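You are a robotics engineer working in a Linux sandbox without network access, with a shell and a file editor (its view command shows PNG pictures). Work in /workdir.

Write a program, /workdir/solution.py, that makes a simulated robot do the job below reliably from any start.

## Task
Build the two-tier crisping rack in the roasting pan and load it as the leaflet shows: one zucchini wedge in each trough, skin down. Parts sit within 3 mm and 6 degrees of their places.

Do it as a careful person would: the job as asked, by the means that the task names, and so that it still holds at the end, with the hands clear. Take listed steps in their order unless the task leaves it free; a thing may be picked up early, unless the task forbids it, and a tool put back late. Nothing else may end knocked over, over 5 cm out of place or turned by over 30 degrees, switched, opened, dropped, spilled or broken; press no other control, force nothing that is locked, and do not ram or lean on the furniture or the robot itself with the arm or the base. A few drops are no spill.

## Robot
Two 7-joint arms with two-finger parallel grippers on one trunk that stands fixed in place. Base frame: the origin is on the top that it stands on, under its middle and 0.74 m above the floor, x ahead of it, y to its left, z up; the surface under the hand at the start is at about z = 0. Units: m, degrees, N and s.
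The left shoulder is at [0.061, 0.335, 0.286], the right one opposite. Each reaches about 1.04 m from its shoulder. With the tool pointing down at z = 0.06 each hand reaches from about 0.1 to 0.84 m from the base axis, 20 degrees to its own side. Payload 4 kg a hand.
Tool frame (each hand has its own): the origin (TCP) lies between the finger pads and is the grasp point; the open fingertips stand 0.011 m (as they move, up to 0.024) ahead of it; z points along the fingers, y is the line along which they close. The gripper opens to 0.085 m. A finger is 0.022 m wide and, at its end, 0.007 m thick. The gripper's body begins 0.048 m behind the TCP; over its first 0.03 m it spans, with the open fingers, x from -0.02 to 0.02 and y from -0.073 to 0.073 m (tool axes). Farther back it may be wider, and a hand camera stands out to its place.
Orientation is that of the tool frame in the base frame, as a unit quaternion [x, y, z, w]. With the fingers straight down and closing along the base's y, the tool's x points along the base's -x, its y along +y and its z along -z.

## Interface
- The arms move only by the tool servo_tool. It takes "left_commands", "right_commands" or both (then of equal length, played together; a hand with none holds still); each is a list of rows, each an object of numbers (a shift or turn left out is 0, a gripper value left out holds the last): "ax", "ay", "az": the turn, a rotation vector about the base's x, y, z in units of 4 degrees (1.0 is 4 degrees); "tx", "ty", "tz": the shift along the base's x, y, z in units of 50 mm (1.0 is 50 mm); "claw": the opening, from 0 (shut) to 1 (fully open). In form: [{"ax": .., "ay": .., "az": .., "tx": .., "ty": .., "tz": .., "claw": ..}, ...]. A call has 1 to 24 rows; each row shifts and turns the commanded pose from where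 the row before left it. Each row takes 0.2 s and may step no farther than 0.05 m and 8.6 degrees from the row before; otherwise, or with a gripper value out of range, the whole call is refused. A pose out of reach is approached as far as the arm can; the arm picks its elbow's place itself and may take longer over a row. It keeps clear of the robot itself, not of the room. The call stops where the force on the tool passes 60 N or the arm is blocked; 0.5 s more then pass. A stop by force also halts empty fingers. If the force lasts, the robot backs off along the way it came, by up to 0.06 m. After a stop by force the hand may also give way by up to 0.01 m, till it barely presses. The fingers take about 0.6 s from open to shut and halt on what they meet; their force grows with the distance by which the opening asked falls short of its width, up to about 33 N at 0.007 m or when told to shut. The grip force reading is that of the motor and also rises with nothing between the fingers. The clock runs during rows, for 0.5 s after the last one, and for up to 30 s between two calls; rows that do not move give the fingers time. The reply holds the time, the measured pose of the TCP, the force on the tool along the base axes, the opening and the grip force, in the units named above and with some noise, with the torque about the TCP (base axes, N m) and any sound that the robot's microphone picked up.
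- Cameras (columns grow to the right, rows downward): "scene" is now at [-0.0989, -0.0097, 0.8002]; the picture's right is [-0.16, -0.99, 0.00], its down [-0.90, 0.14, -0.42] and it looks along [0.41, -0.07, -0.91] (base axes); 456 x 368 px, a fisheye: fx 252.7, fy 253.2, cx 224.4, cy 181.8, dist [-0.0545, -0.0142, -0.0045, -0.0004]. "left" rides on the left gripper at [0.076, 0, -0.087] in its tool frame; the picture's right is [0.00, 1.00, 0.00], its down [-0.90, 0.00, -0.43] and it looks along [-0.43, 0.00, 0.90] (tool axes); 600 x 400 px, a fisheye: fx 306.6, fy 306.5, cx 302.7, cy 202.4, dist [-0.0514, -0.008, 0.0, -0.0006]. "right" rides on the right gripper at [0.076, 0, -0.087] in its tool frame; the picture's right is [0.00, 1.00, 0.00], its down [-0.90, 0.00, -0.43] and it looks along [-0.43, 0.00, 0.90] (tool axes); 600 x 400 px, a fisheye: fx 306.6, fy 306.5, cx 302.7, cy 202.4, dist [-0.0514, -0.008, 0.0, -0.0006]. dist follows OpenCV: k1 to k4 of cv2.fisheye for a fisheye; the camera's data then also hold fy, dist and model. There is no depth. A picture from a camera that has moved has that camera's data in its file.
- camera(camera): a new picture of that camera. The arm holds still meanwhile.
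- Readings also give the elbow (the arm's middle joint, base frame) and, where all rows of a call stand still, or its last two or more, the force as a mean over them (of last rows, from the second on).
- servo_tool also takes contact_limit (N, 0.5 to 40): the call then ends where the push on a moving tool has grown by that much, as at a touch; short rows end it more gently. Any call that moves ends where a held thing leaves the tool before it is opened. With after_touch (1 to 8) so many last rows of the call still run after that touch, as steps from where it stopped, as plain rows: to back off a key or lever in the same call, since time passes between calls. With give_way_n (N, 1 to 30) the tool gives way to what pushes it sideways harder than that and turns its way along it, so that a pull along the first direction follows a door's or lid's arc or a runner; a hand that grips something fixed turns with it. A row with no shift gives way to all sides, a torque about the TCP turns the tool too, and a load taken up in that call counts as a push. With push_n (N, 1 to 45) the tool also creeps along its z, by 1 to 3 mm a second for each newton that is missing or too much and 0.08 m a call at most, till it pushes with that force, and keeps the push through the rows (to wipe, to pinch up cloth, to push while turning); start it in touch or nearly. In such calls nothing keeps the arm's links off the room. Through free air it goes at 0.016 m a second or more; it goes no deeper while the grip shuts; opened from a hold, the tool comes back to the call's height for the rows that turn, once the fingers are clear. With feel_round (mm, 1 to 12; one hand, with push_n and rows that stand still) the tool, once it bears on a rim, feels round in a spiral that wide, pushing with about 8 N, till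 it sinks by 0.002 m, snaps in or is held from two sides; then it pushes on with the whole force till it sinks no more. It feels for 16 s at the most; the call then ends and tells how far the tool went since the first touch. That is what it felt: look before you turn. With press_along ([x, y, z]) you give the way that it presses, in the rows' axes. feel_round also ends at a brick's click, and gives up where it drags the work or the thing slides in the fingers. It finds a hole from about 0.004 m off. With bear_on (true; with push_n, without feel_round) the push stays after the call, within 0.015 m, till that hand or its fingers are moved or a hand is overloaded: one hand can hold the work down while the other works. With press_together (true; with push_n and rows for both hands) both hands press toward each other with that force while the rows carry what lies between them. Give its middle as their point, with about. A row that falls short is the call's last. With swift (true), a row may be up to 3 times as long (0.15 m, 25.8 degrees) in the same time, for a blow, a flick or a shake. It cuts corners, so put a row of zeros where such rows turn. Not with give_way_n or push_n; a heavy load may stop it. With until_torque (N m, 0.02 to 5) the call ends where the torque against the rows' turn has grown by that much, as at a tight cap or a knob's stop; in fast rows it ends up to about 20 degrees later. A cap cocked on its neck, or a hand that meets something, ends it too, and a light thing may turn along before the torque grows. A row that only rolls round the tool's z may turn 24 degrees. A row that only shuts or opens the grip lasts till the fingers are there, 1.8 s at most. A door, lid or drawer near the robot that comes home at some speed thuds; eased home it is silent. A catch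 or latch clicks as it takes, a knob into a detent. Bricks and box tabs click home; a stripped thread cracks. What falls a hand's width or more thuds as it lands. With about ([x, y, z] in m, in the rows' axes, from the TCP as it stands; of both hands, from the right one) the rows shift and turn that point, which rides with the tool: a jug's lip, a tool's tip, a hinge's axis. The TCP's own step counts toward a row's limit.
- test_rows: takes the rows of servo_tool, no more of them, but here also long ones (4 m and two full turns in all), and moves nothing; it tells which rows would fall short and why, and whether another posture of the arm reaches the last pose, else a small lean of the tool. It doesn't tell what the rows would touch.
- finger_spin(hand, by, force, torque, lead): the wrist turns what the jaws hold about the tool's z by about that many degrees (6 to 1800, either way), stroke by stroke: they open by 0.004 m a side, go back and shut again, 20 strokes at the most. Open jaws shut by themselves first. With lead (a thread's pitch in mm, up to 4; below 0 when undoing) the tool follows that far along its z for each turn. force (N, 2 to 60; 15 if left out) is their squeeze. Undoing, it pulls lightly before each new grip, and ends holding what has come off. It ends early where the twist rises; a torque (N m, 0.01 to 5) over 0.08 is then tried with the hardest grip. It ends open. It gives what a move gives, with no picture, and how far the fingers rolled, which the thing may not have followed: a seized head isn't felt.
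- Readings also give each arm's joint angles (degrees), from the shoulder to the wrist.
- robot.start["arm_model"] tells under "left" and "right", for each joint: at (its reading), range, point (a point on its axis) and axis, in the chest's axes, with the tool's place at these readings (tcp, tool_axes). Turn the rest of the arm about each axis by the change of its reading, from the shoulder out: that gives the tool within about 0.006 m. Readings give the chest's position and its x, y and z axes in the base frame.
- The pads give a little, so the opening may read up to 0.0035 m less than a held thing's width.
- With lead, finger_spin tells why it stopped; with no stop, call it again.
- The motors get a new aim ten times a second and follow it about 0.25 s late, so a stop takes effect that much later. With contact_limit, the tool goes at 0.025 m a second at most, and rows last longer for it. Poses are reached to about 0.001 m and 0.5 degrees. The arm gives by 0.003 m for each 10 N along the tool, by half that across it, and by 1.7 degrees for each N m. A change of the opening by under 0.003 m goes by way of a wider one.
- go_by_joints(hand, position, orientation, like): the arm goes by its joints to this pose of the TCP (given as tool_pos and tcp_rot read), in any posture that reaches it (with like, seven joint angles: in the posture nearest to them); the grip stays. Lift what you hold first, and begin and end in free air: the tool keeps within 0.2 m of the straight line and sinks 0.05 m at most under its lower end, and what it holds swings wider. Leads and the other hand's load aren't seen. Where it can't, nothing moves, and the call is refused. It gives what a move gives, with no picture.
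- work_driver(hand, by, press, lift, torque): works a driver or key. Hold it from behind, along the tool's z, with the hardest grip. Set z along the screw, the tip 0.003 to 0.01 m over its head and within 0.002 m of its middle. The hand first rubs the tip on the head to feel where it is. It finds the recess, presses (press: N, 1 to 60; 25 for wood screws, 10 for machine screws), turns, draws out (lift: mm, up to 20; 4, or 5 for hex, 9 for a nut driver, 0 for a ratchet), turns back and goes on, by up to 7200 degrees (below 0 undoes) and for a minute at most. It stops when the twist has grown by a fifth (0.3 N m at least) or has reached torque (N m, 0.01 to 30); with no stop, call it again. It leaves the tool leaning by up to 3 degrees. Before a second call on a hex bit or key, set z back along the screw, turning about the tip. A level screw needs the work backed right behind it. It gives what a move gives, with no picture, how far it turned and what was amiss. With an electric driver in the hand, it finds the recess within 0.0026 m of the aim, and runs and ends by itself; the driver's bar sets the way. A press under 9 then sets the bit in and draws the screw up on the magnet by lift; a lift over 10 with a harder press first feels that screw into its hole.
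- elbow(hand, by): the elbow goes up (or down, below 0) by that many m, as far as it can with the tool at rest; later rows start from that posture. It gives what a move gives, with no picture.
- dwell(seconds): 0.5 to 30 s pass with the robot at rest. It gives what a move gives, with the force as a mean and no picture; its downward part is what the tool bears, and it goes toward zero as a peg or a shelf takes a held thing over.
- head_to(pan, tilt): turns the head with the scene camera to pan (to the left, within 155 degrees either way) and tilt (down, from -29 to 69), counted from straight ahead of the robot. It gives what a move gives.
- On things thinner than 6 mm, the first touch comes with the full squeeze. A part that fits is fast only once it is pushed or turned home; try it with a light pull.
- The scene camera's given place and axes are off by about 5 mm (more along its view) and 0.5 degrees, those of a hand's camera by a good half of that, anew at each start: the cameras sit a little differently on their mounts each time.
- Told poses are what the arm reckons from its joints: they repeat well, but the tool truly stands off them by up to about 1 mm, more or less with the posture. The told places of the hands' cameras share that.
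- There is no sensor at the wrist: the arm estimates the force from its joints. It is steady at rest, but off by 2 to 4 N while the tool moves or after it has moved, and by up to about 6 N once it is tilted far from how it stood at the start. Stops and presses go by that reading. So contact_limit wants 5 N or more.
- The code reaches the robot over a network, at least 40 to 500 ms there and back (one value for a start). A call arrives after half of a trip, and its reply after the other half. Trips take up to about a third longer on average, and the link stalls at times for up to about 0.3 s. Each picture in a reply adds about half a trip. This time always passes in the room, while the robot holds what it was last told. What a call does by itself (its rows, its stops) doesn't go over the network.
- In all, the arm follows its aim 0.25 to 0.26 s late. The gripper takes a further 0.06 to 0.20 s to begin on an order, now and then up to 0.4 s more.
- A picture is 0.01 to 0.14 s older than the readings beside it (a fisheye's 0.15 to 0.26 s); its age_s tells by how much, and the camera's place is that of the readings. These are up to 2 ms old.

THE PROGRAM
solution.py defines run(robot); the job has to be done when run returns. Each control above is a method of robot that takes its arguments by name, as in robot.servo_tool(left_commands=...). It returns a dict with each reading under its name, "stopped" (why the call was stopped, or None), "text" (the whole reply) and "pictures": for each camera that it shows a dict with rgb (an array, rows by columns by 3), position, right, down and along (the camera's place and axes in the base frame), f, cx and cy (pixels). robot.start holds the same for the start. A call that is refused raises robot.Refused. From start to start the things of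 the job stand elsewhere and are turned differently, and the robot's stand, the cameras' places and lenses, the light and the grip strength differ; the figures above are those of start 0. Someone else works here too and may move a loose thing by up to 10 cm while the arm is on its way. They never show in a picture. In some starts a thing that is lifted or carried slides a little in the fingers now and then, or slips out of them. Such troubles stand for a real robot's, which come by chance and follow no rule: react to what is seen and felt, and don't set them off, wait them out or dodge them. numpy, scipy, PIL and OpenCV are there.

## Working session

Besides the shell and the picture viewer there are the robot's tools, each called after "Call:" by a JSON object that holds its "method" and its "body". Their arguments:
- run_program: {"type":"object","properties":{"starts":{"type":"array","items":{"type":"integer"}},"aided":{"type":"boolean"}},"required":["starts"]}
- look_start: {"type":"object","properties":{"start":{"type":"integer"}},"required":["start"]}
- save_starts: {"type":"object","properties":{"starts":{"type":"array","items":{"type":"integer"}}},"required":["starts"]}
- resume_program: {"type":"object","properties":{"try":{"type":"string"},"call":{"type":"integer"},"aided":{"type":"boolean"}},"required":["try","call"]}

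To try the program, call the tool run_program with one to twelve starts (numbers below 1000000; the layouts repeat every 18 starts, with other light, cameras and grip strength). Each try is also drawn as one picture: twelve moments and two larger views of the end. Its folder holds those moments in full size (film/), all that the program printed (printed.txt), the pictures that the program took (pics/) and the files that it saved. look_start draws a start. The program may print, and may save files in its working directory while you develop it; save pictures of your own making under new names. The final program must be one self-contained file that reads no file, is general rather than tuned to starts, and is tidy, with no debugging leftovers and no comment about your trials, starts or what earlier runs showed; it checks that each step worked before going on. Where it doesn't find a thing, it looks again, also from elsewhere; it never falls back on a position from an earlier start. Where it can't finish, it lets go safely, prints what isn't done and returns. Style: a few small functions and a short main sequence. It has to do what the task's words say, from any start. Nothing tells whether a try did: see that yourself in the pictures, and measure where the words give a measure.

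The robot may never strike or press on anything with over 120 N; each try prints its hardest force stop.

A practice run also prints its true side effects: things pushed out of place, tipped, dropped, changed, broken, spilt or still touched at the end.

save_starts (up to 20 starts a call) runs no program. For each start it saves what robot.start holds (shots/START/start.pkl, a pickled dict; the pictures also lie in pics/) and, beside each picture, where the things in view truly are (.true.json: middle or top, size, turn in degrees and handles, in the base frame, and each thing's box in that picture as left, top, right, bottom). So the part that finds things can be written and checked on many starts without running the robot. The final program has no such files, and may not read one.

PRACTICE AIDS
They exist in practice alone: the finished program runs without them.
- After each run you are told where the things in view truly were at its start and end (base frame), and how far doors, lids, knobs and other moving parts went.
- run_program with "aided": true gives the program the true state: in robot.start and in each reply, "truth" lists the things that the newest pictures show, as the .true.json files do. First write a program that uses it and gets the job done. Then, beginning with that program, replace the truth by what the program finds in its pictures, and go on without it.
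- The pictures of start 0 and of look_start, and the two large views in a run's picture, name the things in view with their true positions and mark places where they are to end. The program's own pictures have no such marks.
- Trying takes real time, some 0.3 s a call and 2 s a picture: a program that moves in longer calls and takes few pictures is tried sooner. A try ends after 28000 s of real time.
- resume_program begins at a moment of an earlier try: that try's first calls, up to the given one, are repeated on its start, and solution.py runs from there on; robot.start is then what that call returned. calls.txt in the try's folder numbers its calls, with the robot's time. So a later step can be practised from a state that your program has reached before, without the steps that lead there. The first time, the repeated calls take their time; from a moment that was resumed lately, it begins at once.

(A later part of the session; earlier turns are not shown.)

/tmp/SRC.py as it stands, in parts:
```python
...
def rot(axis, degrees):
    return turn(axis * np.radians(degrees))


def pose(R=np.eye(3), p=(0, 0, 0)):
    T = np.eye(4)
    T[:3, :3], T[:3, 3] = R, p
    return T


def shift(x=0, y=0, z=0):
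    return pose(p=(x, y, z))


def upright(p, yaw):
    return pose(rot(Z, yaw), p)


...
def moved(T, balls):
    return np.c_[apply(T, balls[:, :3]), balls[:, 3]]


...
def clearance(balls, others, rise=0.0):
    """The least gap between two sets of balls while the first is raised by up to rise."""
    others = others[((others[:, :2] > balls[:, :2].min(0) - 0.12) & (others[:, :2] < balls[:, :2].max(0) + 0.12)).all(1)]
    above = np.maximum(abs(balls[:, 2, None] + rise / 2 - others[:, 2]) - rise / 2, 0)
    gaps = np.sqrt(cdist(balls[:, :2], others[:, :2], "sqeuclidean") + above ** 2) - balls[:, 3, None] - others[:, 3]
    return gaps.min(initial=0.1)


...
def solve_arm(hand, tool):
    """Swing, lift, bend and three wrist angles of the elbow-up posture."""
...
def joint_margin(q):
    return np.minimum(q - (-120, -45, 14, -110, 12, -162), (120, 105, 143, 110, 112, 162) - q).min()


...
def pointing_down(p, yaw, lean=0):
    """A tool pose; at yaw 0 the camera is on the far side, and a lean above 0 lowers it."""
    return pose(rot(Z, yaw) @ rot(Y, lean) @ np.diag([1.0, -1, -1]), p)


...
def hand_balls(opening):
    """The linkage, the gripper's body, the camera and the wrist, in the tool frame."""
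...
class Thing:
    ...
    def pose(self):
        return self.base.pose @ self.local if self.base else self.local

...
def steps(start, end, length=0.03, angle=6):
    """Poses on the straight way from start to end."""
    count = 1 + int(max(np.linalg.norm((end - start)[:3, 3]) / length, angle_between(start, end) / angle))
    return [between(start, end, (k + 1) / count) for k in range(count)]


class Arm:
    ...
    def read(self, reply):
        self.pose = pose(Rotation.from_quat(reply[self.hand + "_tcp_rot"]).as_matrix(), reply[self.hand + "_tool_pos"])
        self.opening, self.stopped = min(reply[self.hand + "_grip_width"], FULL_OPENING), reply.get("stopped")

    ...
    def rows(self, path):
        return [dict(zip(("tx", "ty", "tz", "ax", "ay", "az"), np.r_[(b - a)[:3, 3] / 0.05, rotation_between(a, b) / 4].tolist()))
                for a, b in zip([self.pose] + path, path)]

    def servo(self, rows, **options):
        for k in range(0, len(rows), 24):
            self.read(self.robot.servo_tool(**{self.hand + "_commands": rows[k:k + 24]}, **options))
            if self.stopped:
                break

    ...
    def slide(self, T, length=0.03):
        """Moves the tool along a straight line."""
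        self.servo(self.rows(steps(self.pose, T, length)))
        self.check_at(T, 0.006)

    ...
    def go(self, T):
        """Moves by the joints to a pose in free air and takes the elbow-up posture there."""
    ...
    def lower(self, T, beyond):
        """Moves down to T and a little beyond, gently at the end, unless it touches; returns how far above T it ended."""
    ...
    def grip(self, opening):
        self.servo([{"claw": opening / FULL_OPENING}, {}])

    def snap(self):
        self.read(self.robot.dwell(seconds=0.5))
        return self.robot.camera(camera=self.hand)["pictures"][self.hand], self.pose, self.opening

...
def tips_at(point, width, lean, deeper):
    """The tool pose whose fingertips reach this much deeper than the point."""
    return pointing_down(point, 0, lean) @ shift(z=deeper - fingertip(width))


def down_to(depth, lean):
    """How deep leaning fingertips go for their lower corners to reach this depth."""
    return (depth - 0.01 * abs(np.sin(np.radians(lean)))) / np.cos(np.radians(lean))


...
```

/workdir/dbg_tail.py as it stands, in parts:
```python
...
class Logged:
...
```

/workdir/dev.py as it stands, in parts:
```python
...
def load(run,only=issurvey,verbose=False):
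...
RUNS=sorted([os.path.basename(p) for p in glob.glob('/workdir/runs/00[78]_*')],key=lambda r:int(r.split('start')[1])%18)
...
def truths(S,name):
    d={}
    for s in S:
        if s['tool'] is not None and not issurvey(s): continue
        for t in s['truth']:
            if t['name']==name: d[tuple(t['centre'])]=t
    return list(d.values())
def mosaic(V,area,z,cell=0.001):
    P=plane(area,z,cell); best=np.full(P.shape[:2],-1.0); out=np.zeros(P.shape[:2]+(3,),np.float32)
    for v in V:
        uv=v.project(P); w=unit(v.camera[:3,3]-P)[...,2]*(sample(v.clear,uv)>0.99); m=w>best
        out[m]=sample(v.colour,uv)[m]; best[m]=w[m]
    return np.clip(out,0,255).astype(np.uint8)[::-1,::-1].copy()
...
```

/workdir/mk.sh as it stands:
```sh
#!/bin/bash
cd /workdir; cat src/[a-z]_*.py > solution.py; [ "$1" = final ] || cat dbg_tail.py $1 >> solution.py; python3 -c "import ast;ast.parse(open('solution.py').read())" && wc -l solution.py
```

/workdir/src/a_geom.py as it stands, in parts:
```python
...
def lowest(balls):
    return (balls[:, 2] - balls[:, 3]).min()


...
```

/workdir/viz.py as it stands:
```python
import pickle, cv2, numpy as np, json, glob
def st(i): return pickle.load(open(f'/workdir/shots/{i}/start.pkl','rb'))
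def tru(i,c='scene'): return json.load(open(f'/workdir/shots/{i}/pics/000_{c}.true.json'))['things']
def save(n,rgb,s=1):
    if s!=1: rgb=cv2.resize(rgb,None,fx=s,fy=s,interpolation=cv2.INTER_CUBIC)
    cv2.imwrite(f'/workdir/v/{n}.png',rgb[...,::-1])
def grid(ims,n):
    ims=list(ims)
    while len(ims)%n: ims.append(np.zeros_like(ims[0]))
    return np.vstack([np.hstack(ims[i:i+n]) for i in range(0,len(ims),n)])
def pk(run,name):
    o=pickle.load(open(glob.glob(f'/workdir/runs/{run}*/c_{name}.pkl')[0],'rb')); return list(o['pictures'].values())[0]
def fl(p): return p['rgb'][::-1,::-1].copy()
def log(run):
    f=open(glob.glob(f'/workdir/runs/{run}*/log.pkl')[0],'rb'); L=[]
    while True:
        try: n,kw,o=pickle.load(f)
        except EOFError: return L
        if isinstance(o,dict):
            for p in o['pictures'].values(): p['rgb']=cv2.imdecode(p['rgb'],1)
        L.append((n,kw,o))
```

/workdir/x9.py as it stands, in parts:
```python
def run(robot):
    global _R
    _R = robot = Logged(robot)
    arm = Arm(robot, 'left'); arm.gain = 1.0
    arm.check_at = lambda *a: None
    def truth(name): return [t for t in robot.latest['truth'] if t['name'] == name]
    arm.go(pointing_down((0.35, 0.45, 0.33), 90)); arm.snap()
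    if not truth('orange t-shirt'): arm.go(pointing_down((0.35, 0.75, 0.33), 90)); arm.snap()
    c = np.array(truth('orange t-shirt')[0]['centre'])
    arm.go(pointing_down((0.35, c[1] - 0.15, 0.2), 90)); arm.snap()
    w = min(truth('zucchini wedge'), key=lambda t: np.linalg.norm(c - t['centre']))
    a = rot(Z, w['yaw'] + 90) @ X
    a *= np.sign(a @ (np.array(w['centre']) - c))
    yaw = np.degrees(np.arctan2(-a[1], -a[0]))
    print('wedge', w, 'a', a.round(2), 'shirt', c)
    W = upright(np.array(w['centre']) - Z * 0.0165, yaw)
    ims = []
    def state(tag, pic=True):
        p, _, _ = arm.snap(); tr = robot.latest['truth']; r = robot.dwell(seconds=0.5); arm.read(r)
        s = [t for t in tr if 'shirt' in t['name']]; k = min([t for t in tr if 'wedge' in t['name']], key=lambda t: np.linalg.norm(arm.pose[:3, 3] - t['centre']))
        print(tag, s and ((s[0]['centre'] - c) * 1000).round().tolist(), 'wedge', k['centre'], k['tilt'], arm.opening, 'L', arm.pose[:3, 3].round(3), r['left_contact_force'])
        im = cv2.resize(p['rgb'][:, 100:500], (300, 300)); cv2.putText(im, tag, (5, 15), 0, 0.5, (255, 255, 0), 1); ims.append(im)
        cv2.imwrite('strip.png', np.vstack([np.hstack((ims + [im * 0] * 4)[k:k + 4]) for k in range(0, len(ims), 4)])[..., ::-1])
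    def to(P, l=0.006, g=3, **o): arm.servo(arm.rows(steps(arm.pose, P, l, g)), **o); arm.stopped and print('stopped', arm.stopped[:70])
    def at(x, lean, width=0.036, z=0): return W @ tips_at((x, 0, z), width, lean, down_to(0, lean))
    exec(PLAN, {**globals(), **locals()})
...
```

View /workdir/v/a.png

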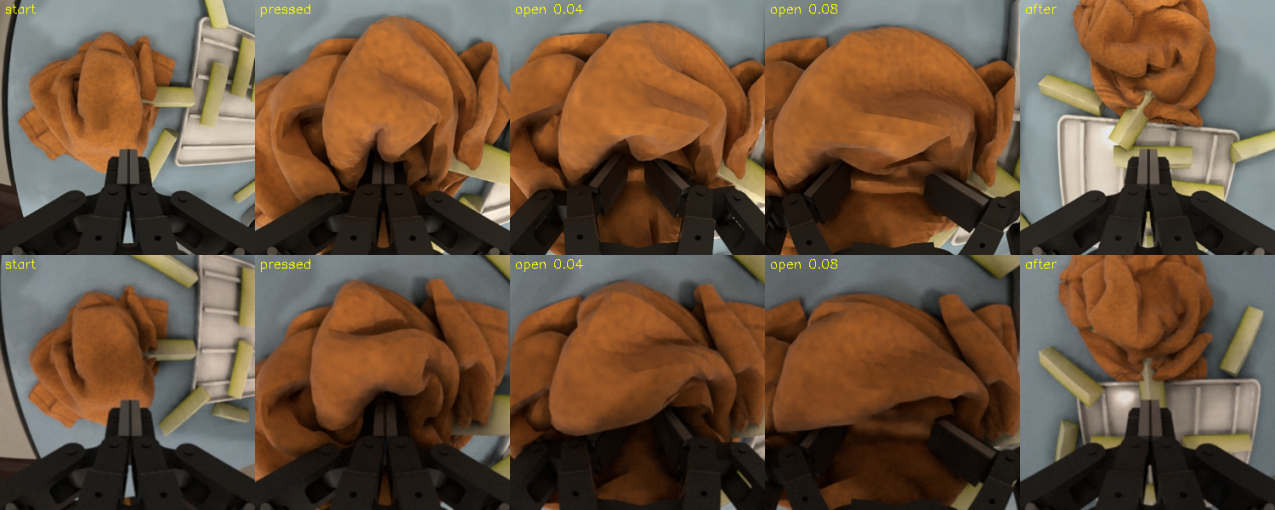

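```bash
cd /workdir; cat dev.py; ls shots | head -30
```

```text
import glob,sys,time,os
_src=''.join(open(f).read() for f in sorted(glob.glob('/workdir/src/[a-z]_*.py')))
open('/tmp/SRC.py','w').write(_src)
exec(compile(_src,'/tmp/SRC.py','exec'))
from viz import *
np.set_printoptions(precision=4,suppress=True,linewidth=170)
def toolof(o,h): return pose(Rotation.from_quat(o[h+'_tcp_rot']).as_matrix(),o[h+'_tool_pos'])
def shots(run):
    out=[]; 
    for i,(n,kw,o) in enumerate(log(run)):
        if not isinstance(o,dict): continue
        if 'left_tool_pos' in o: last=o
        if n=='camera':
            c=kw['camera']; out.append(dict(i=i,cam=c,pic=o['pictures'][c],tool=None if c=='scene' else toolof(last,c),w=last.get(c+'_grip_width',0.085),truth=o.get('truth',[]),t=last['t']))
    return out
def issurvey(s): return s['tool'] is not None and abs(s['tool'][2,3]-0.25)<0.003 and abs(s['tool'][0,3]-0.3)<0.003
def load(run,only=issurvey,verbose=False):
    S=shots(run); V=[]
    for h in SIDE:
        Sh=[s for s in S if s['cam']==h and issurvey(s)][:8]
        mount,gain,share=calibrate([s['pic'] for s in Sh],inv(Sh[0]['tool'])@camera_pose(Sh[0]['pic']))
        if verbose: print(run,h,len(Sh),(mount[:3,3]*1000).round(1),gain.round(2),round(share,2))
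        for s in S:
            if s['cam']==h and only(s):
                v=View(s['pic'],s['tool']@mount,gain); w=min(s['w'],0.0853)
                v.hide(moved(s['tool'],np.r_[finger_balls(w),hand_balls(w)])); v.shot=s; v.tool=s['tool']; v.hand=h; V.append(v)
    V.sort(key=lambda v:v.shot['i'])
    return V,S
RUNS=sorted([os.path.basename(p) for p in glob.glob('/workdir/runs/00[78]_*')],key=lambda r:int(r.split('start')[1])%18)
def draw(v,items,k=2,mask=True,crop=None):
    im=np.clip(v.colour,0,255).astype(np.uint8)
    if mask: im[...,0]=np.where(v.clear>0,im[...,0],np.minimum(255,im[...,0].astype(int)+50))
    im=cv2.resize(im,None,fx=k,fy=k,interpolation=cv2.INTER_CUBIC)
    for m,T in items:
        e=m.edges(apply(inv(T),v.camera[:3,3])); uv=v.project(apply(T,e[:,:3]))
        for p in uv: cv2.circle(im,tuple(np.round(((p+0.5)*k-0.5)*16).astype(int).tolist()),14,(255,0,255),-1,cv2.LINE_AA,4)
    if crop is not None:
        c=((v.project(np.array(crop[0],float))+0.5)*k).astype(int); r=int(crop[1]*k)
        im=cv2.getRectSubPix(im,(2*r,2*r),(float(c[0]),float(c[1])))
    return im
def truths(S,name):
    d={}
    for s in S:
        if s['tool'] is not None and not issurvey(s): continue
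        for t in s['truth']:
            if t['name']==name: d[tuple(t['centre'])]=t
    return list(d.values())
def mosaic(V,area,z,cell=0.001):
    P=plane(area,z,cell); best=np.full(P.shape[:2],-1.0); out=np.zeros(P.shape[:2]+(3,),np.float32)
    for v in V:
        uv=v.project(P); w=unit(v.camera[:3,3]-P)[...,2]*(sample(v.clear,uv)>0.99); m=w>best
        out[m]=sample(v.colour,uv)[m]; best[m]=w[m]
    return np.clip(out,0,255).astype(np.uint8)[::-1,::-1].copy()
def fits(run):
    f=open(glob.glob(f'/workdir/runs/{run}*/fits.pkl')[0],'rb'); L=[]
    while True:
        try: L.append(pickle.load(f))
        except EOFError: return L
_LOG={}
def getlog(run):
    if run not in _LOG: _LOG.clear(); _LOG[run]=log(run)
    return _LOG[run]
def mkview(run,rec):
    n,cam,gain,tool,w=rec; o=getlog(run)[n][2]; hand,p=list(o['pictures'].items())[0]
    a=Arm.__new__(Arm); a.mount,a.gain=inv(tool)@cam,gain; v=a.view(p,tool,w); v.truth=o.get('truth',[]); v.tool=tool; v.hand=hand; v.n=n; v.w=w; return v
MODELS={m.name:m for m in (PAN,TRAY,POST,WEDGE,PLATTER,LEAFLET)}
def rawlog(run):
    f=open(glob.glob(f'/workdir/runs/{run}*/log.pkl')[0],'rb'); L=[]
    while True:
        try: L.append(pickle.load(f))
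        except EOFError: return L
def getlog(run):
    if run not in _LOG: _LOG.clear(); _LOG[run]=rawlog(run)
    return _LOG[run]
def mkview(run,rec):
    n,cam,gain,tool,w=rec; o=getlog(run)[n][2]; hand,p=list(o['pictures'].items())[0]; p={**p,'rgb':cv2.imdecode(p['rgb'],1)}
    a=Arm.__new__(Arm); a.mount,a.gain=inv(tool)@cam,gain; v=a.view(p,tool,w); v.truth=o.get('truth',[]); v.tool=tool; v.hand=hand; v.n=n; v.w=w; return v
def inspections(runs):
    for run in runs:
        F=fits(run)
        for k,f in enumerate(F[:-1]):
            if f['name']=='roasting pan' and len(f['views'])>=2 and F[k+1]['name']=='tray' and F[k+1]['n']==f['n']:
                yield run,f,[mkview(run,r) for r in f['views']],[Thing(MODELS[n],T) for n,T,b in f['things'] if b],F[k+1]['after']
R13=['013_start%d'%s for s in range(8)]
0
1
10
11
12
13
14
15
16
17
2
3
4
5
6
7
8
9
```

```bash
cd /workdir; cat t16.py | head -40; cat > t41.py <<'EOF'
from dev import *
ims=[]
for run in RUNS:
    V,S=load(run)
    sh=truths(S,'orange t-shirt')
    c=np.array(sh[0]['centre'])
    m=mosaic(V,[(c[0]-0.17,c[1]-0.22),(c[0]+0.19,c[1]+0.08)],0.02,0.0015)
    L=int(run.split('start')[1])%18
    cv2.putText(m,str(L),(5,18),0,0.6,(255,255,0),2); ims.append(m[:240,:200])
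    print(L,c,[(np.array(t['centre'])-c).round(3)[:2].tolist()+[t['yaw']] for t in truths(S,'zucchini wedge') if np.linalg.norm(np.array(t['centre'])-c)<0.17])
cv2.imwrite('v/a.png',np.vstack([np.hstack(ims[k:k+6]) for k in (0,6,12)])[...,::-1])
EOF
python3 t41.py
```

```text
from dev import *
class FA:
    def __init__(s,h): s.hand=h
def blank():
    c=Cell.__new__(Cell); c.arms=[FA(h) for h in SIDE]; c.failed_picks=[]; c.doubts=[]
    root=Seat(PAN,'pan'); c.pan=root.part=Thing(PAN,np.eye(4)); c.stages=rack_stages(root); c.seats=sum(c.stages,[]); return c
def mk(r):
    V,S=load(r); c=blank()
    c.right_edge,c.left_edge=find_mat([s for s in S if s['cam']=='scene'][0]['pic']); c.identify(V)
    # true posts and trays
    c.things=[t for t in c.things if t.model not in (POST,TRAY)]
    for t in truths(S,'rack post'): c.things.append(Thing(POST,upright(t['centre'],t['yaw']+90)@pose(rot(Y,t['tilt']))))
    y0=truths(S,'trough tray')[0]['centre'][1]
    for x in (0.28,0.418): c.things.append(Thing(TRAY,shift(x,y0,0.012)))
    return dict(e=(c.right_edge,c.left_edge),cloth=c.cloth,bare=c.bare,things=[(t.model.name,t.pose) for t in c.things])
if __name__=='__main__': pickle.dump({r:mk(r) for r in RUNS},open('cells.pkl','wb'))
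0 [0.283 0.436 0.031] [[0.045, -0.082, -31.0]]
1 [0.282 0.536 0.032] [[-0.053, -0.131, 90.0], [0.123, -0.113, -89.0]]
2 [0.282 0.336 0.032] [[-0.029, -0.123, -98.0]]
3 [0.282 0.636 0.032] [[-0.015, -0.129, -92.0], [0.112, -0.104, -21.0]]
4 [0.282 0.836 0.032] [[-0.052, -0.115, -104.0], [0.074, -0.099, -25.0]]
5 [0.279 0.536 0.032] [[0.023, -0.082, 12.0], [-0.079, -0.116, 81.0]]
6 [0.282 0.436 0.032] [[-0.039, -0.112, -157.0], [0.097, -0.115, 83.0]]
7 [0.283 0.636 0.032] [[0.089, -0.121, 98.0], [-0.023, -0.094, -167.0]]
8 [0.282 0.836 0.032] [[0.017, -0.113, 96.0]]
9 [0.282 0.536 0.031] [[-0.013, -0.1, 17.0], [0.126, -0.104, -134.0]]
10 [0.282 0.836 0.032] [[-0.097, -0.13, -129.0], [0.137, -0.093, -29.0], [0.01, -0.085, 178.0]]
11 [0.282 0.786 0.032] [[-0.033, -0.099, -40.0]]
12 [0.282 0.636 0.032] [[-0.079, -0.128, 88.0], [0.041, -0.082, 103.0]]
13 [0.282 0.535 0.031] [[0.049, -0.083, 176.0], [0.125, -0.105, -152.0]]
14 [0.282 0.736 0.032] [[-0.031, -0.121, 101.0], [0.124, -0.098, -12.0]]
15 [0.282 0.336 0.032] [[0.042, -0.112, -105.0]]
16 [0.282 0.686 0.032] [[0.107, -0.093, 151.0]]
17 [0.282 0.436 0.032] []
```

View /workdir/v/a.png

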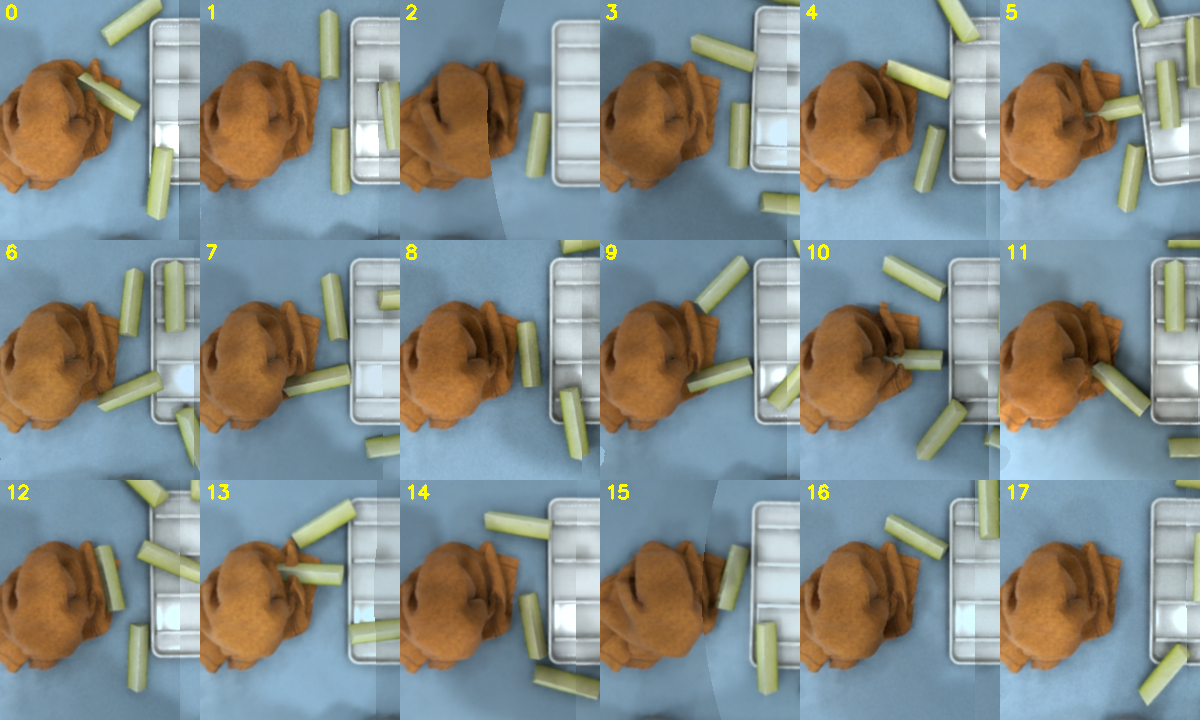

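```bash
cd /workdir; cat > x10.py <<'EOF'

def run(robot):
    global _R
    _R = robot = Logged(robot)
    arm = Arm(robot, 'left'); arm.gain = 1.0
    rt = Arm(robot, 'right'); rt.gain = 1.0
    arm.check_at = rt.check_at = lambda *a: None
    def truth(name): return [t for t in robot.latest['truth'] if t['name'] == name]
    arm.go(pointing_down((0.35, 0.45, 0.33), 90)); arm.snap()
    c = np.array(truth('orange t-shirt')[0]['centre']); s0 = truth('orange t-shirt')[0]
    arm.go(pointing_down((0.35, c[1] - 0.1, 0.25), 90)); arm.snap()
    w = min(truth('zucchini wedge'), key=lambda t: np.linalg.norm(c - t['centre']))
    a = rot(Z, w['yaw'] + 90) @ X
    a *= np.sign(a @ (np.array(w['centre']) - c))
    yaw = np.degrees(np.arctan2(-a[1], -a[0]))
    W = upright(np.array(w['centre']) * [1, 1, 0], yaw)
    print(s0)
    ims = []
    def state(tag):
        p, _, _ = rt.snap(); tr = robot.latest['truth']; r = robot.dwell(seconds=0.5); arm.read(r)
        s = [t for t in tr if 'shirt' in t['name']]; k = min([t for t in tr if 'wedge' in t['name']], key=lambda t: np.linalg.norm(rt.pose[:3, 3] - t['centre']))
        print(tag, s and ((s[0]['centre'] - c) * 1000).round().tolist(), 'wedge', k['centre'], k['tilt'], rt.opening, 'L', arm.pose[:3, 3].round(3), r['left_contact_force'], 'R', r['right_contact_force'])
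        im = cv2.resize(p['rgb'][:, 100:500], (250, 250), interpolation=cv2.INTER_AREA); cv2.putText(im, tag, (5, 15), 0, 0.5, (255, 255, 0), 1); ims.append(im)
        cv2.imwrite('strip.png', np.hstack(ims)[..., ::-1])
    def to(k, P, l=0.006, g=3, **o): k.servo(k.rows(steps(k.pose, P, l, g)), **o); k.stopped and print('stopped', k.stopped[:90])
    pin = W @ tips_at((PINX, 0, 0.004), 0.042, PINLEAN, 0)
    for lean in range(-30, -66, -4):
        tool = W @ tips_at((-0.032, 0, 0.001), 0.031, lean, down_to(0, lean))
        gap = clearance(moved(tool, hand_balls(0.036)), moved(pin, hand_balls(0.042)), 0.03)
        if gap > 0.012 and joint_margin(solve_arm('right', tool)) > 3: break
    print('lean', lean, gap, joint_margin(solve_arm('left', pin)))
    arm.go(shift(0, 0.08, 0.22) @ pin); arm.grip(0.042)
    rt.go(pointing_down((0.35, 0.0, 0.25), 45)); rt.go(shift(0, -0.06, 0.14) @ tool); rt.grip(0.036); rt.slide(shift(z=0.05) @ tool); print('gap', rt.lower(tool, 0.001)); rt.grip(0.0262)
    T = rt.pose
    arm.slide(shift(z=0.06) @ pin @ shift(z=-0.06)); arm.slide(pin @ shift(z=-0.06)); to(arm, pin, 0.004, contact_limit=10)
    arm.servo([{}] * 8, push_n=12, bear_on=True); state('pressed')
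    for k in (0.02, 0.04, 0.06, 0.10):
        to(rt, shift(*(a * k + Z * min(0.008 + k * 0.3, 0.04))) @ T, 0.003); state('pull %.3f' % k)
    to(rt, shift(z=0.06) @ rt.pose, 0.02)
    to(arm, arm.pose @ shift(z=-0.15), 0.015); state('up')
    arm.go(pointing_down((0.3, c[1] - 0.02, 0.33), 90)); arm.snap(); print(truth('orange t-shirt'))
PINX, PINLEAN = 0.022, 8
EOF
./mk.sh x10.py
```

```text
1439 solution.py
```

Call:
{"method": "run_program", "body": {"starts": [0,5,13], "aided": true}}

```text
start 0: the program ran to its end; ended at 83 s after 45 calls; force stops 0; side effects: none; picture: runs/029_start0/film.png
truly, at the start (base frame, m): roasting pan middle [0.308, -0.127, 0.012], turned -89.0 degrees; trough tray middle [0.28, -0.45, 0.036], turned -90.0 degrees; zucchini wedge middle [0.201, 0.275, 0.029], turned 83.0 degrees; zucchini wedge middle [0.141, 0.134, 0.015], turned 13.0 degrees; zucchini wedge middle [0.239, 0.191, 0.029], turned -74.0 degrees; zucchini wedge middle [0.446, -0.051, 0.015], turned -31.0 degrees; trough tray middle [0.418, -0.45, 0.036], turned -90.0 degrees; zucchini wedge middle [0.448, 0.319, 0.015], turned 36.0 degrees; zucchini wedge middle [0.279, 0.103, 0.028], turned -74.0 degrees; zucchini wedge middle [0.328, 0.354, 0.023], turned -31.0 degrees; zucchini wedge middle [0.439, 0.089, 0.03], turned -34.0 degrees; rack post middle [0.202, -0.287, 0.037], turned 118.0 degrees; rack post middle [0.127, -0.131, 0.037], turned 111.0 degrees; rack post middle [0.148, -0.179, 0.037], turned -105.0 degrees; rack post middle [0.144, -0.323, 0.037], turned 140.0 degrees; leaflet middle [0.612, -0.022, 0.133], turned -92.0 degrees
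truly, at the end (base frame, m): roasting pan middle [0.308, -0.127, 0.012], turned -89.0 degrees; trough tray middle [0.28, -0.45, 0.036], turned -90.0 degrees; zucchini wedge middle [0.201, 0.275, 0.029], turned 83.0 degrees; zucchini wedge middle [0.141, 0.134, 0.015], turned 13.0 degrees; zucchini wedge middle [0.239, 0.191, 0.029], turned -74.0 degrees; zucchini wedge middle [0.446, -0.051, 0.015], turned -31.0 degrees; trough tray middle [0.418, -0.45, 0.036], turned -90.0 degrees; zucchini wedge middle [0.448, 0.319, 0.015], turned 36.0 degrees; zucchini wedge middle [0.279, 0.103, 0.028], turned -74.0 degrees; zucchini wedge middle [0.325, 0.354, 0.021], turned -40.0 degrees; zucchini wedge middle [0.439, 0.089, 0.03], turned -34.0 degrees; rack post middle [0.202, -0.287, 0.037], turned 118.0 degrees; rack post middle [0.127, -0.131, 0.037], turned 111.0 degrees; rack post middle [0.148, -0.179, 0.037], turned -105.0 degrees; rack post middle [0.144, -0.323, 0.037], turned 140.0 degrees; draining platter middle [0.32, 0.175, 0.008], turned -90.0 degrees
{'name': 'orange t-shirt', 'centre': [0.283, 0.435, 0.031], 'corners': [[0.183, 0.481, 0.002], [0.352, 0.335, 0.005], [0.387, 0.372, 0.01], [0.234, 0.554, 0.008]], 'top_z': 0.11, 'own_corners': [[0.361, 0.439, 0.001], [0.289, 0.432, 0.001], [0.233, 0.534, 0.001], [0.337, 0.358, 0.001]], 'lies_open': 0.21, 'neck': [0.197, 0.459, 0.005]}
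lean -62 0.06713096903075148 9.433887844965355
gap 0.024163430106579488
stopped stopped in row 16 (left hand): the force on the tool changed by as much as was asked; the 
pressed [2.0, -4.0, -7.0] wedge [0.326, 0.355, 0.019] 9 0.0264 L [0.341 0.376 0.034] [-2.5, 0.9, 11.1] R [-1.0, -1.0, 0.0]
pull 0.020 [2.0, -4.0, -7.0] wedge [0.201, 0.275, 0.029] 3 0.0264 L [0.341 0.376 0.034] [-2.8, -0.1, 11.7] R [-0.4, -0.4, -0.3]
pull 0.040 [2.0, -4.0, -7.0] wedge [0.201, 0.275, 0.029] 3 0.0264 L [0.341 0.376 0.034] [-3.5, 0.6, 12.4] R [0.2, -1.0, 0.0]
pull 0.060 [2.0, -4.0, -7.0] wedge [0.239, 0.191, 0.029] 1 0.0264 L [0.341 0.376 0.034] [-2.8, 0.6, 12.5] R [-0.4, -0.4, -1.5]
pull 0.100 [2.0, -4.0, -7.0] wedge [0.239, 0.191, 0.029] 1 0.0264 L [0.341 0.376 0.034] [-2.5, 0.4, 12.9] R [-0.5, -1.2, 0.1]
stopped stopped in row 4 (left hand): the held thing left the tool; the commanded pose is now the 
up [1.0, -2.0, -5.0] wedge [0.239, 0.191, 0.029] 1 0.0264 L [0.343 0.378 0.056] [-1.0, -1.4, 1.2] R [0.2, -1.3, -1.5]
[]

start 5: the program ran to its end; ended at 85 s after 46 calls; force stops 0; side effects: ck wedge0 is still touched; picture: runs/029_start5/film.png
truly, at the start (base frame, m): roasting pan middle [0.319, -0.021, 0.012], turned -94.0 degrees; trough tray middle [0.28, -0.35, 0.036], turned -90.0 degrees; zucchini wedge middle [0.302, 0.454, 0.025], turned 12.0 degrees; zucchini wedge middle [0.477, 0.406, 0.023], turned -69.0 degrees; zucchini wedge middle [0.2, 0.42, 0.015], turned 81.0 degrees; zucchini wedge middle [0.119, 0.125, 0.015], turned -139.0 degrees; trough tray middle [0.418, -0.35, 0.036], turned -90.0 degrees; zucchini wedge middle [0.326, 0.364, 0.028], turned -85.0 degrees; zucchini wedge middle [0.386, 0.321, 0.028], turned -87.0 degrees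; zucchini wedge middle [0.387, 0.272, 0.028], turned -80.0 degrees; zucchini wedge middle [0.396, 0.218, 0.028], turned -85.0 degrees; rack post middle [0.11, -0.471, 0.037], turned 38.0 degrees; rack post middle [0.432, -0.157, 0.037], turned -148.0 degrees; rack post middle [0.151, -0.118, 0.037], turned 72.0 degrees; rack post middle [0.11, -0.419, 0.037], turned -33.0 degrees; leaflet middle [0.61, -0.025, 0.133], turned -90.0 degrees
truly, at the end (base frame, m): roasting pan middle [0.319, -0.021, 0.012], turned -94.0 degrees; trough tray middle [0.28, -0.35, 0.036], turned -90.0 degrees; zucchini wedge middle [0.323, 0.357, 0.112], turned 13.0 degrees; zucchini wedge middle [0.477, 0.406, 0.023], turned -69.0 degrees; zucchini wedge middle [0.2, 0.42, 0.015], turned 81.0 degrees; zucchini wedge middle [0.119, 0.125, 0.015], turned -139.0 degrees; trough tray middle [0.418, -0.35, 0.036], turned -90.0 degrees; zucchini wedge middle [0.328, 0.355, 0.028], turned -78.0 degrees; zucchini wedge middle [0.386, 0.32, 0.028], turned -87.0 degrees; zucchini wedge middle [0.387, 0.271, 0.028], turned -80.0 degrees; zucchini wedge middle [0.396, 0.218, 0.028], turned -85.0 degrees; rack post middle [0.432, -0.157, 0.037], turned -148.0 degrees; rack post middle [0.151, -0.118, 0.037], turned 72.0 degrees; draining platter middle [0.326, 0.289, 0.008], turned -83.0 degrees; orange t-shirt middle [0.275, 0.529, 0.026], its own corners (two of the hem, then the upper outer ends) [[0.361, 0.541, 0.001], [0.286, 0.538, 0.001], [0.232, 0.637, 0.001], [0.337, 0.448, 0.001]], the middle of its top edge [0.193, 0.559, 0.005], 22% lying open; carrier cover middle [0.375, 0.83, 0.053], turned -90.0 degrees
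{'name': 'orange t-shirt', 'centre': [0.279, 0.536, 0.032], 'corners': [[0.184, 0.59, 0.02], [0.263, 0.444, 0.003], [0.382, 0.491, 0.012], [0.235, 0.654, 0.008]], 'top_z': 0.111, 'own_corners': [[0.36, 0.539, 0.001], [0.288, 0.532, 0.001], [0.233, 0.634, 0.001], [0.338, 0.458, 0.001]], 'lies_open': 0.2, 'neck': [0.198, 0.559, 0.005]}
lean -42 0.02177247513765464 5.806525643974101
gap 0.00962684221130497
stopped stopped in row 15 (left hand): the force on the tool changed by as much as was asked; the 
pressed [-5.0, -7.0, -7.0] wedge [0.326, 0.363, 0.028] 0 0.0304 L [0.295 0.48  0.04 ] [-0.8, 0.0, 11.3] R [1.0, 2.1, -2.1]
pull 0.020 [-5.0, -9.0, -9.0] wedge [0.326, 0.363, 0.028] 0 0.0304 L [0.296 0.479 0.032] [-1.3, -0.5, 10.6] R [0.9, 1.3, -1.4]
pull 0.040 [-5.0, -10.0, -9.0] wedge [0.326, 0.361, 0.028] 8 0.0304 L [0.296 0.478 0.031] [0.7, -0.9, 11.8] R [0.6, 2.6, -1.9]
pull 0.060 [-5.0, -11.0, -9.0] wedge [0.329, 0.351, 0.029] 22 0.0304 L [0.296 0.478 0.031] [-0.6, -0.9, 11.2] R [-0.3, 2.0, -2.2]
pull 0.100 [-5.0, -11.0, -9.0] wedge [0.323, 0.357, 0.053] 20 0.0304 L [0.295 0.478 0.03 ] [-1.1, -0.9, 11.8] R [0.4, 1.7, -1.1]
stopped stopped in row 7 (left hand): the held thing left the tool; the commanded pose is now the 
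up [-4.0, -7.0, -6.0] wedge [0.323, 0.357, 0.112] 20 0.0304 L [0.295 0.488 0.1  ] [-0.9, 0.4, 1.1] R [0.6, 2.5, -2.4]
[{'name': 'orange t-shirt', 'centre': [0.275, 0.529, 0.026], 'corners': [[0.176, 0.555, 0.002], [0.353, 0.424, 0.009], [0.383, 0.53, 0.003], [0.228, 0.651, 0.004]], 'top_z': 0.088, 'own_corners': [[0.361, 0.541, 0.001], [0.286, 0.538, 0.001], [0.232, 0.637, 0.001], [0.337, 0.448, 0.001]], 'lies_open': 0.22, 'neck': [0.193, 0.559, 0.005]}]

start 13: the program ran to its end; ended at 91 s after 46 calls; force stops 0; side effects: ck wedge1 is still touched; picture: runs/029_start13/film.png
truly, at the start (base frame, m): roasting pan middle [0.304, -0.03, 0.012], turned -88.0 degrees; trough tray middle [0.28, -0.35, 0.036], turned -90.0 degrees; zucchini wedge middle [0.139, 0.067, 0.015], turned -1.0 degrees; zucchini wedge middle [0.331, 0.452, 0.027], turned 175.0 degrees; zucchini wedge middle [0.473, 0.253, 0.015], turned 7.0 degrees; zucchini wedge middle [0.434, 0.109, 0.022], turned 170.0 degrees; trough tray middle [0.418, -0.35, 0.036], turned -90.0 degrees; zucchini wedge middle [0.246, 0.339, 0.025], turned -173.0 degrees; zucchini wedge middle [0.407, 0.43, 0.023], turned -152.0 degrees; zucchini wedge middle [0.14, 0.228, 0.015], turned 56.0 degrees; zucchini wedge middle [0.27, 0.216, 0.028], turned -120.0 degrees; rack post middle [0.127, -0.046, 0.037], turned -148.0 degrees; rack post middle [0.101, -0.146, 0.037], turned 125.0 degrees; rack post middle [0.121, -0.441, 0.037], turned 123.0 degrees; rack post middle [0.11, -0.223, 0.037], turned 12.0 degrees; leaflet middle [0.61, -0.025, 0.133], turned -90.0 degrees
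truly, at the end (base frame, m): roasting pan middle [0.304, -0.03, 0.012], turned -88.0 degrees; trough tray middle [0.28, -0.35, 0.036], turned -90.0 degrees; zucchini wedge middle [0.139, 0.067, 0.015], turned -1.0 degrees; zucchini wedge middle [0.325, 0.352, 0.115], turned 176.0 degrees; zucchini wedge middle [0.473, 0.253, 0.015], turned 7.0 degrees; zucchini wedge middle [0.434, 0.109, 0.022], turned 170.0 degrees; trough tray middle [0.418, -0.35, 0.036], turned -90.0 degrees; zucchini wedge middle [0.246, 0.338, 0.025], turned -172.0 degrees; zucchini wedge middle [0.407, 0.43, 0.023], turned -152.0 degrees; zucchini wedge middle [0.14, 0.228, 0.015], turned 56.0 degrees; zucchini wedge middle [0.27, 0.215, 0.028], turned -120.0 degrees; rack post middle [0.101, -0.146, 0.037], turned 125.0 degrees; rack post middle [0.11, -0.223, 0.037], turned 12.0 degrees; draining platter middle [0.32, 0.274, 0.008], turned -90.0 degrees; orange t-shirt middle [0.283, 0.529, 0.025], its own corners (two of the hem, then the upper outer ends) [[0.365, 0.543, 0.002], [0.289, 0.539, 0.001], [0.232, 0.634, 0.001], [0.334, 0.44, 0.001]], the middle of its top edge [0.196, 0.56, 0.005], 21% lying open; leaflet middle [0.61, -0.025, 0.133], turned -90.0 degrees
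{'name': 'orange t-shirt', 'centre': [0.282, 0.535, 0.031], 'corners': [[0.183, 0.581, 0.002], [0.353, 0.433, 0.004], [0.386, 0.478, 0.011], [0.234, 0.654, 0.008]], 'top_z': 0.109, 'own_corners': [[0.361, 0.539, 0.001], [0.288, 0.532, 0.001], [0.233, 0.634, 0.001], [0.338, 0.456, 0.001]], 'lies_open': 0.21, 'neck': [0.198, 0.558, 0.005]}
lean -62 0.06713096903075151 11.697506362666783
gap 0.01236343010657949
stopped stopped in row 16 (left hand): the force on the tool changed by as much as was asked; the 
pressed [0.0, -5.0, -7.0] wedge [0.332, 0.452, 0.027] 12 0.0304 L [0.333 0.478 0.03 ] [-1.4, -0.6, 12.2] R [3.1, 2.4, 0.9]
pull 0.020 [1.0, -7.0, -7.0] wedge [0.331, 0.431, 0.034] 21 0.0304 L [0.332 0.477 0.028] [-1.9, -1.0, 11.2] R [3.2, 2.9, -0.1]
pull 0.040 [3.0, -8.0, -8.0] wedge [0.329, 0.411, 0.038] 22 0.0304 L [0.332 0.476 0.026] [-1.8, -1.9, 11.2] R [3.2, 2.5, -0.1]
pull 0.060 [3.0, -8.0, -8.0] wedge [0.329, 0.39, 0.043] 23 0.0304 L [0.332 0.476 0.026] [-1.2, -1.7, 11.2] R [4.0, 4.0, 0.5]
pull 0.100 [3.0, -8.0, -8.0] wedge [0.325, 0.352, 0.056] 23 0.0304 L [0.332 0.476 0.026] [-1.2, -1.7, 10.8] R [2.3, 2.8, -0.8]
stopped stopped in row 4 (left hand): the held thing left the tool; the commanded pose is now the 
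up [1.0, -6.0, -6.0] wedge [0.325, 0.352, 0.115] 23 0.0304 L [0.332 0.48  0.052] [-1.5, -0.9, -0.6] R [2.7, 2.3, -0.7]
[{'name': 'orange t-shirt', 'centre': [0.283, 0.529, 0.025], 'corners': [[0.181, 0.554, 0.003], [0.347, 0.419, 0.007], [0.386, 0.522, 0.021], [0.232, 0.651, 0.011]], 'top_z': 0.082, 'own_corners': [[0.365, 0.543, 0.002], [0.289, 0.539, 0.001], [0.232, 0.634, 0.001], [0.334, 0.44, 0.001]], 'lies_open': 0.21, 'neck': [0.196, 0.56, 0.005]}]
```

```bash
cd /workdir; python3 -c "
import cv2,numpy as np
a=np.vstack([cv2.imread('runs/029_start%d/strip.png'%k) for k in (0,5,13)])
cv2.imwrite('v/a.png',cv2.resize(a,None,fx=0.85,fy=0.85,interpolation=cv2.INTER_AREA))"
```

```text
(no output)
```

View /workdir/v/a.png

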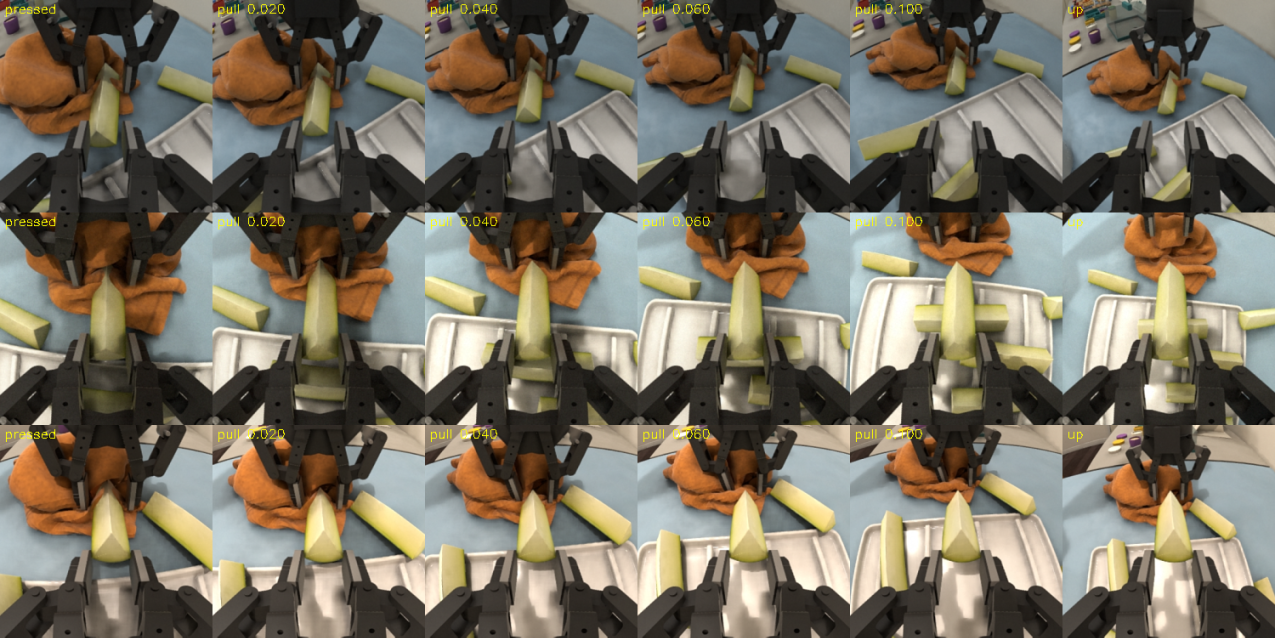

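```bash
cd /workdir; cat > t40.py <<'EOF'
exec(open('src/a_geom.py').read()); exec(open('src/g_plan.py').read().split('def grasps')[0])
for L,c,yaw in ((0,(0.328,0.354),59),(5,(0.302,0.454),102),(13,(0.331,0.452),85),(7,(0.26,0.542),103),(9,(0.269,0.436),107),(10,(0.292,0.752),88),(11,(0.249,0.687),50)):
  W=upright((*c,0),yaw)
  for lean in (-20,-28,-36,-44,-52):
    tool = W @ tips_at((-0.032, 0, 0.001), 0.031, lean, down_to(0, lean)); q=solve_arm('right',tool)
    print(L,lean,q.round(),'m %.0f'%joint_margin(q),'low %.3f'%lowest(moved(tool,hand_balls(0.036))),[ '%.3f/%.0f'%(clearance(moved(tool, hand_balls(0.036)), moved(pin, hand_balls(0.042)), 0.03),joint_margin(solve_arm('left',pin))) for pl in (0,8,16,24) for pin in [W @ tips_at((0.022, 0, 0.004), 0.042, pl, 0)]])
EOF
python3 t40.py; python3 -c "
import pickle
s=pickle.load(open('/workdir/shots/0/start.pkl','rb'))
print([j['range'] for j in s['arm_model']['right']['joints']] if 'joints' in s['arm_model']['right'] else s['arm_model']['right'])"
```

```text
0 -20 [71. 56. 74. -8. 31. 18.] m 19 low 0.034 ['-0.042/-1', '-0.035/9', '-0.020/18', '-0.001/24']
0 -28 [ 72.  54.  85. -23.  15.  34.] m 3 low 0.031 ['-0.025/-1', '-0.016/9', '0.002/18', '0.020/24']
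0 -36 [  73.   53.   94. -104.    8.  116.] m -4 low 0.028 ['-0.010/-1', '0.005/9', '0.024/18', '0.040/24']
0 -44 [  74.   54.  102. -150.   21.  163.] m -40 low 0.024 ['0.010/-1', '0.027/9', '0.045/18', '0.060/24']
0 -52 [  75.   57.  107. -159.   37.  173.] m -49 low 0.019 ['0.031/-1', '0.050/9', '0.066/18', '0.081/24']
5 -20 [ 67.  71.  38.  14.  55. -41.] m 24 low 0.034 ['-0.042/-1', '-0.035/6', '-0.020/13', '-0.001/17']
5 -28 [ 65.  67.  53.  26.  41. -54.] m 29 low 0.031 ['-0.025/-1', '-0.016/6', '0.002/13', '0.020/17']
5 -36 [ 62.  64.  63.  46.  31. -75.] m 19 low 0.028 ['-0.010/-1', '0.005/6', '0.024/13', '0.040/17']
5 -44 [  60.   64.   71.   73.   29. -104.] m 17 low 0.024 ['0.010/-1', '0.027/6', '0.045/13', '0.060/17']
5 -52 [  58.   65.   77.   97.   34. -130.] m 13 low 0.019 ['0.031/-1', '0.050/6', '0.066/13', '0.081/17']
13 -20 [ 68.  69.  42.   8.  49. -21.] m 28 low 0.034 ['-0.042/3', '-0.035/12', '-0.020/21', '-0.001/27']
13 -28 [ 67.  64.  58.  16.  32. -30.] m 20 low 0.031 ['-0.025/3', '-0.016/12', '0.002/21', '0.020/27']
13 -36 [ 66.  62.  70.  40.  18. -54.] m 6 low 0.028 ['-0.010/3', '0.005/12', '0.024/21', '0.040/27']
13 -44 [  64.   61.   79.   99.   14. -115.] m 2 low 0.024 ['0.010/3', '0.027/12', '0.045/21', '0.060/27']
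13 -52 [  63.   62.   86.  135.   25. -152.] m -25 low 0.019 ['0.031/3', '0.050/12', '0.066/21', '0.081/27']
7 -20 [ 72.  88.   0.  10.  75. -32.] m -14 low 0.034 ['-0.042/2', '-0.035/12', '-0.020/21', '-0.001/27']
7 -28 [ 70.  82.  16.  17.  59. -38.] m 2 low 0.031 ['-0.025/2', '-0.016/12', '0.002/21', '0.020/27']
7 -36 [ 69.  74.  39.  31.  40. -54.] m 25 low 0.028 ['-0.010/2', '0.005/12', '0.024/21', '0.040/27']
7 -44 [ 67.  72.  52.  54.  30. -78.] m 18 low 0.024 ['0.010/2', '0.027/12', '0.045/21', '0.060/27']
7 -52 [  65.   71.   60.   84.   29. -108.] m 17 low 0.019 ['0.031/2', '0.050/12', '0.066/21', '0.081/27']
9 -20 [ 68.  67.  47.  16.  51. -48.] m 33 low 0.034 ['-0.042/-7', '-0.035/0', '-0.020/5', '-0.001/9']
9 -28 [ 66.  64.  59.  30.  39. -62.] m 27 low 0.031 ['-0.025/-7', '-0.016/0', '0.002/5', '0.020/9']
9 -36 [ 63.  62.  69.  51.  32. -84.] m 20 low 0.028 ['-0.010/-7', '0.005/0', '0.024/5', '0.040/9']
9 -44 [  60.   62.   75.   76.   31. -111.] m 19 low 0.024 ['0.010/-7', '0.027/0', '0.045/5', '0.060/9']
9 -52 [  58.   64.   81.   96.   37. -133.] m 14 low 0.019 ['0.031/-7', '0.050/0', '0.066/5', '0.081/9']
10 -20 [ 76.  88.   0.   4.  72. -12.] m -14 low 0.034 ['-0.042/27', '-0.035/40', '-0.020/47', '-0.001/34']
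10 -28 [ 76.  89.   0.   6.  64. -14.] m -14 low 0.031 ['-0.025/27', '-0.016/40', '0.002/47', '0.020/34']
10 -36 [ 75.  91.   0.   9.  54. -16.] m -14 low 0.028 ['-0.010/27', '0.005/40', '0.024/47', '0.040/34']
10 -44 [ 75.  93.   0.  13.  45. -19.] m -14 low 0.024 ['0.010/27', '0.027/40', '0.045/47', '0.060/34']
10 -52 [ 74.  95.   0.  19.  35. -24.] m -14 low 0.019 ['0.031/27', '0.050/40', '0.066/47', '0.081/34']
11 -20 [ 84.  88.   0. -11.  75.  35.] m -14 low 0.034 ['-0.042/18', '-0.035/31', '-0.020/43', '-0.001/44']
11 -28 [ 86.  89.   0. -17.  68.  39.] m -14 low 0.031 ['-0.025/18', '-0.016/31', '0.002/43', '0.020/44']
11 -36 [ 87.  91.   0. -24.  62.  44.] m -14 low 0.028 ['-0.010/18', '0.005/31', '0.024/43', '0.040/44']
11 -44 [ 89.  93.   0. -32.  55.  50.] m -14 low 0.024 ['0.010/18', '0.027/31', '0.045/43', '0.060/44']
11 -52 [ 90.  95.   0. -43.  49.  59.] m -14 low 0.019 ['0.031/18', '0.050/31', '0.066/43', '0.081/44']
{'at': [110.0, -30.66, 64.14, 97.71, 27.53, 95.91, 133.85], 'range': [[-175.0, 175.0], [-126.0, 126.0], [-175.0, 175.0], [2.0, 145.0], [-175.0, 175.0], [-117.0, 117.0], [-175.0, 175.0]], 'point': [[0.06, -0.33, -0.1283], [0.0651, -0.3282, 0.0], [0.1077, -0.4268, 0.181], [0.1401, -0.5239, 0.3649], [0.2791, -0.3705, 0.3897], [0.3518, -0.2942, 0.4008], [0.352, -0.2939, 0.2334]], 'axis': [[0.0, 0.0, 1.0], [-0.9397, -0.342, 0.0], [-0.1744, 0.4792, -0.8602], [-0.6746, 0.5782, 0.459], [-0.6874, -0.7186, -0.1051], [-0.7225, 0.6913, -0.0009], [-0.0021, -0.001, 1.0]], 'slides': [False, False, False, False, False, False, False], 'tcp': [0.3524, -0.2938, 0.0913], 'tool_axes': [[-1.0, -0.0021, -0.0021], [-0.0021, 1.0, 0.001], [0.0021, 0.001, -1.0]]}
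```

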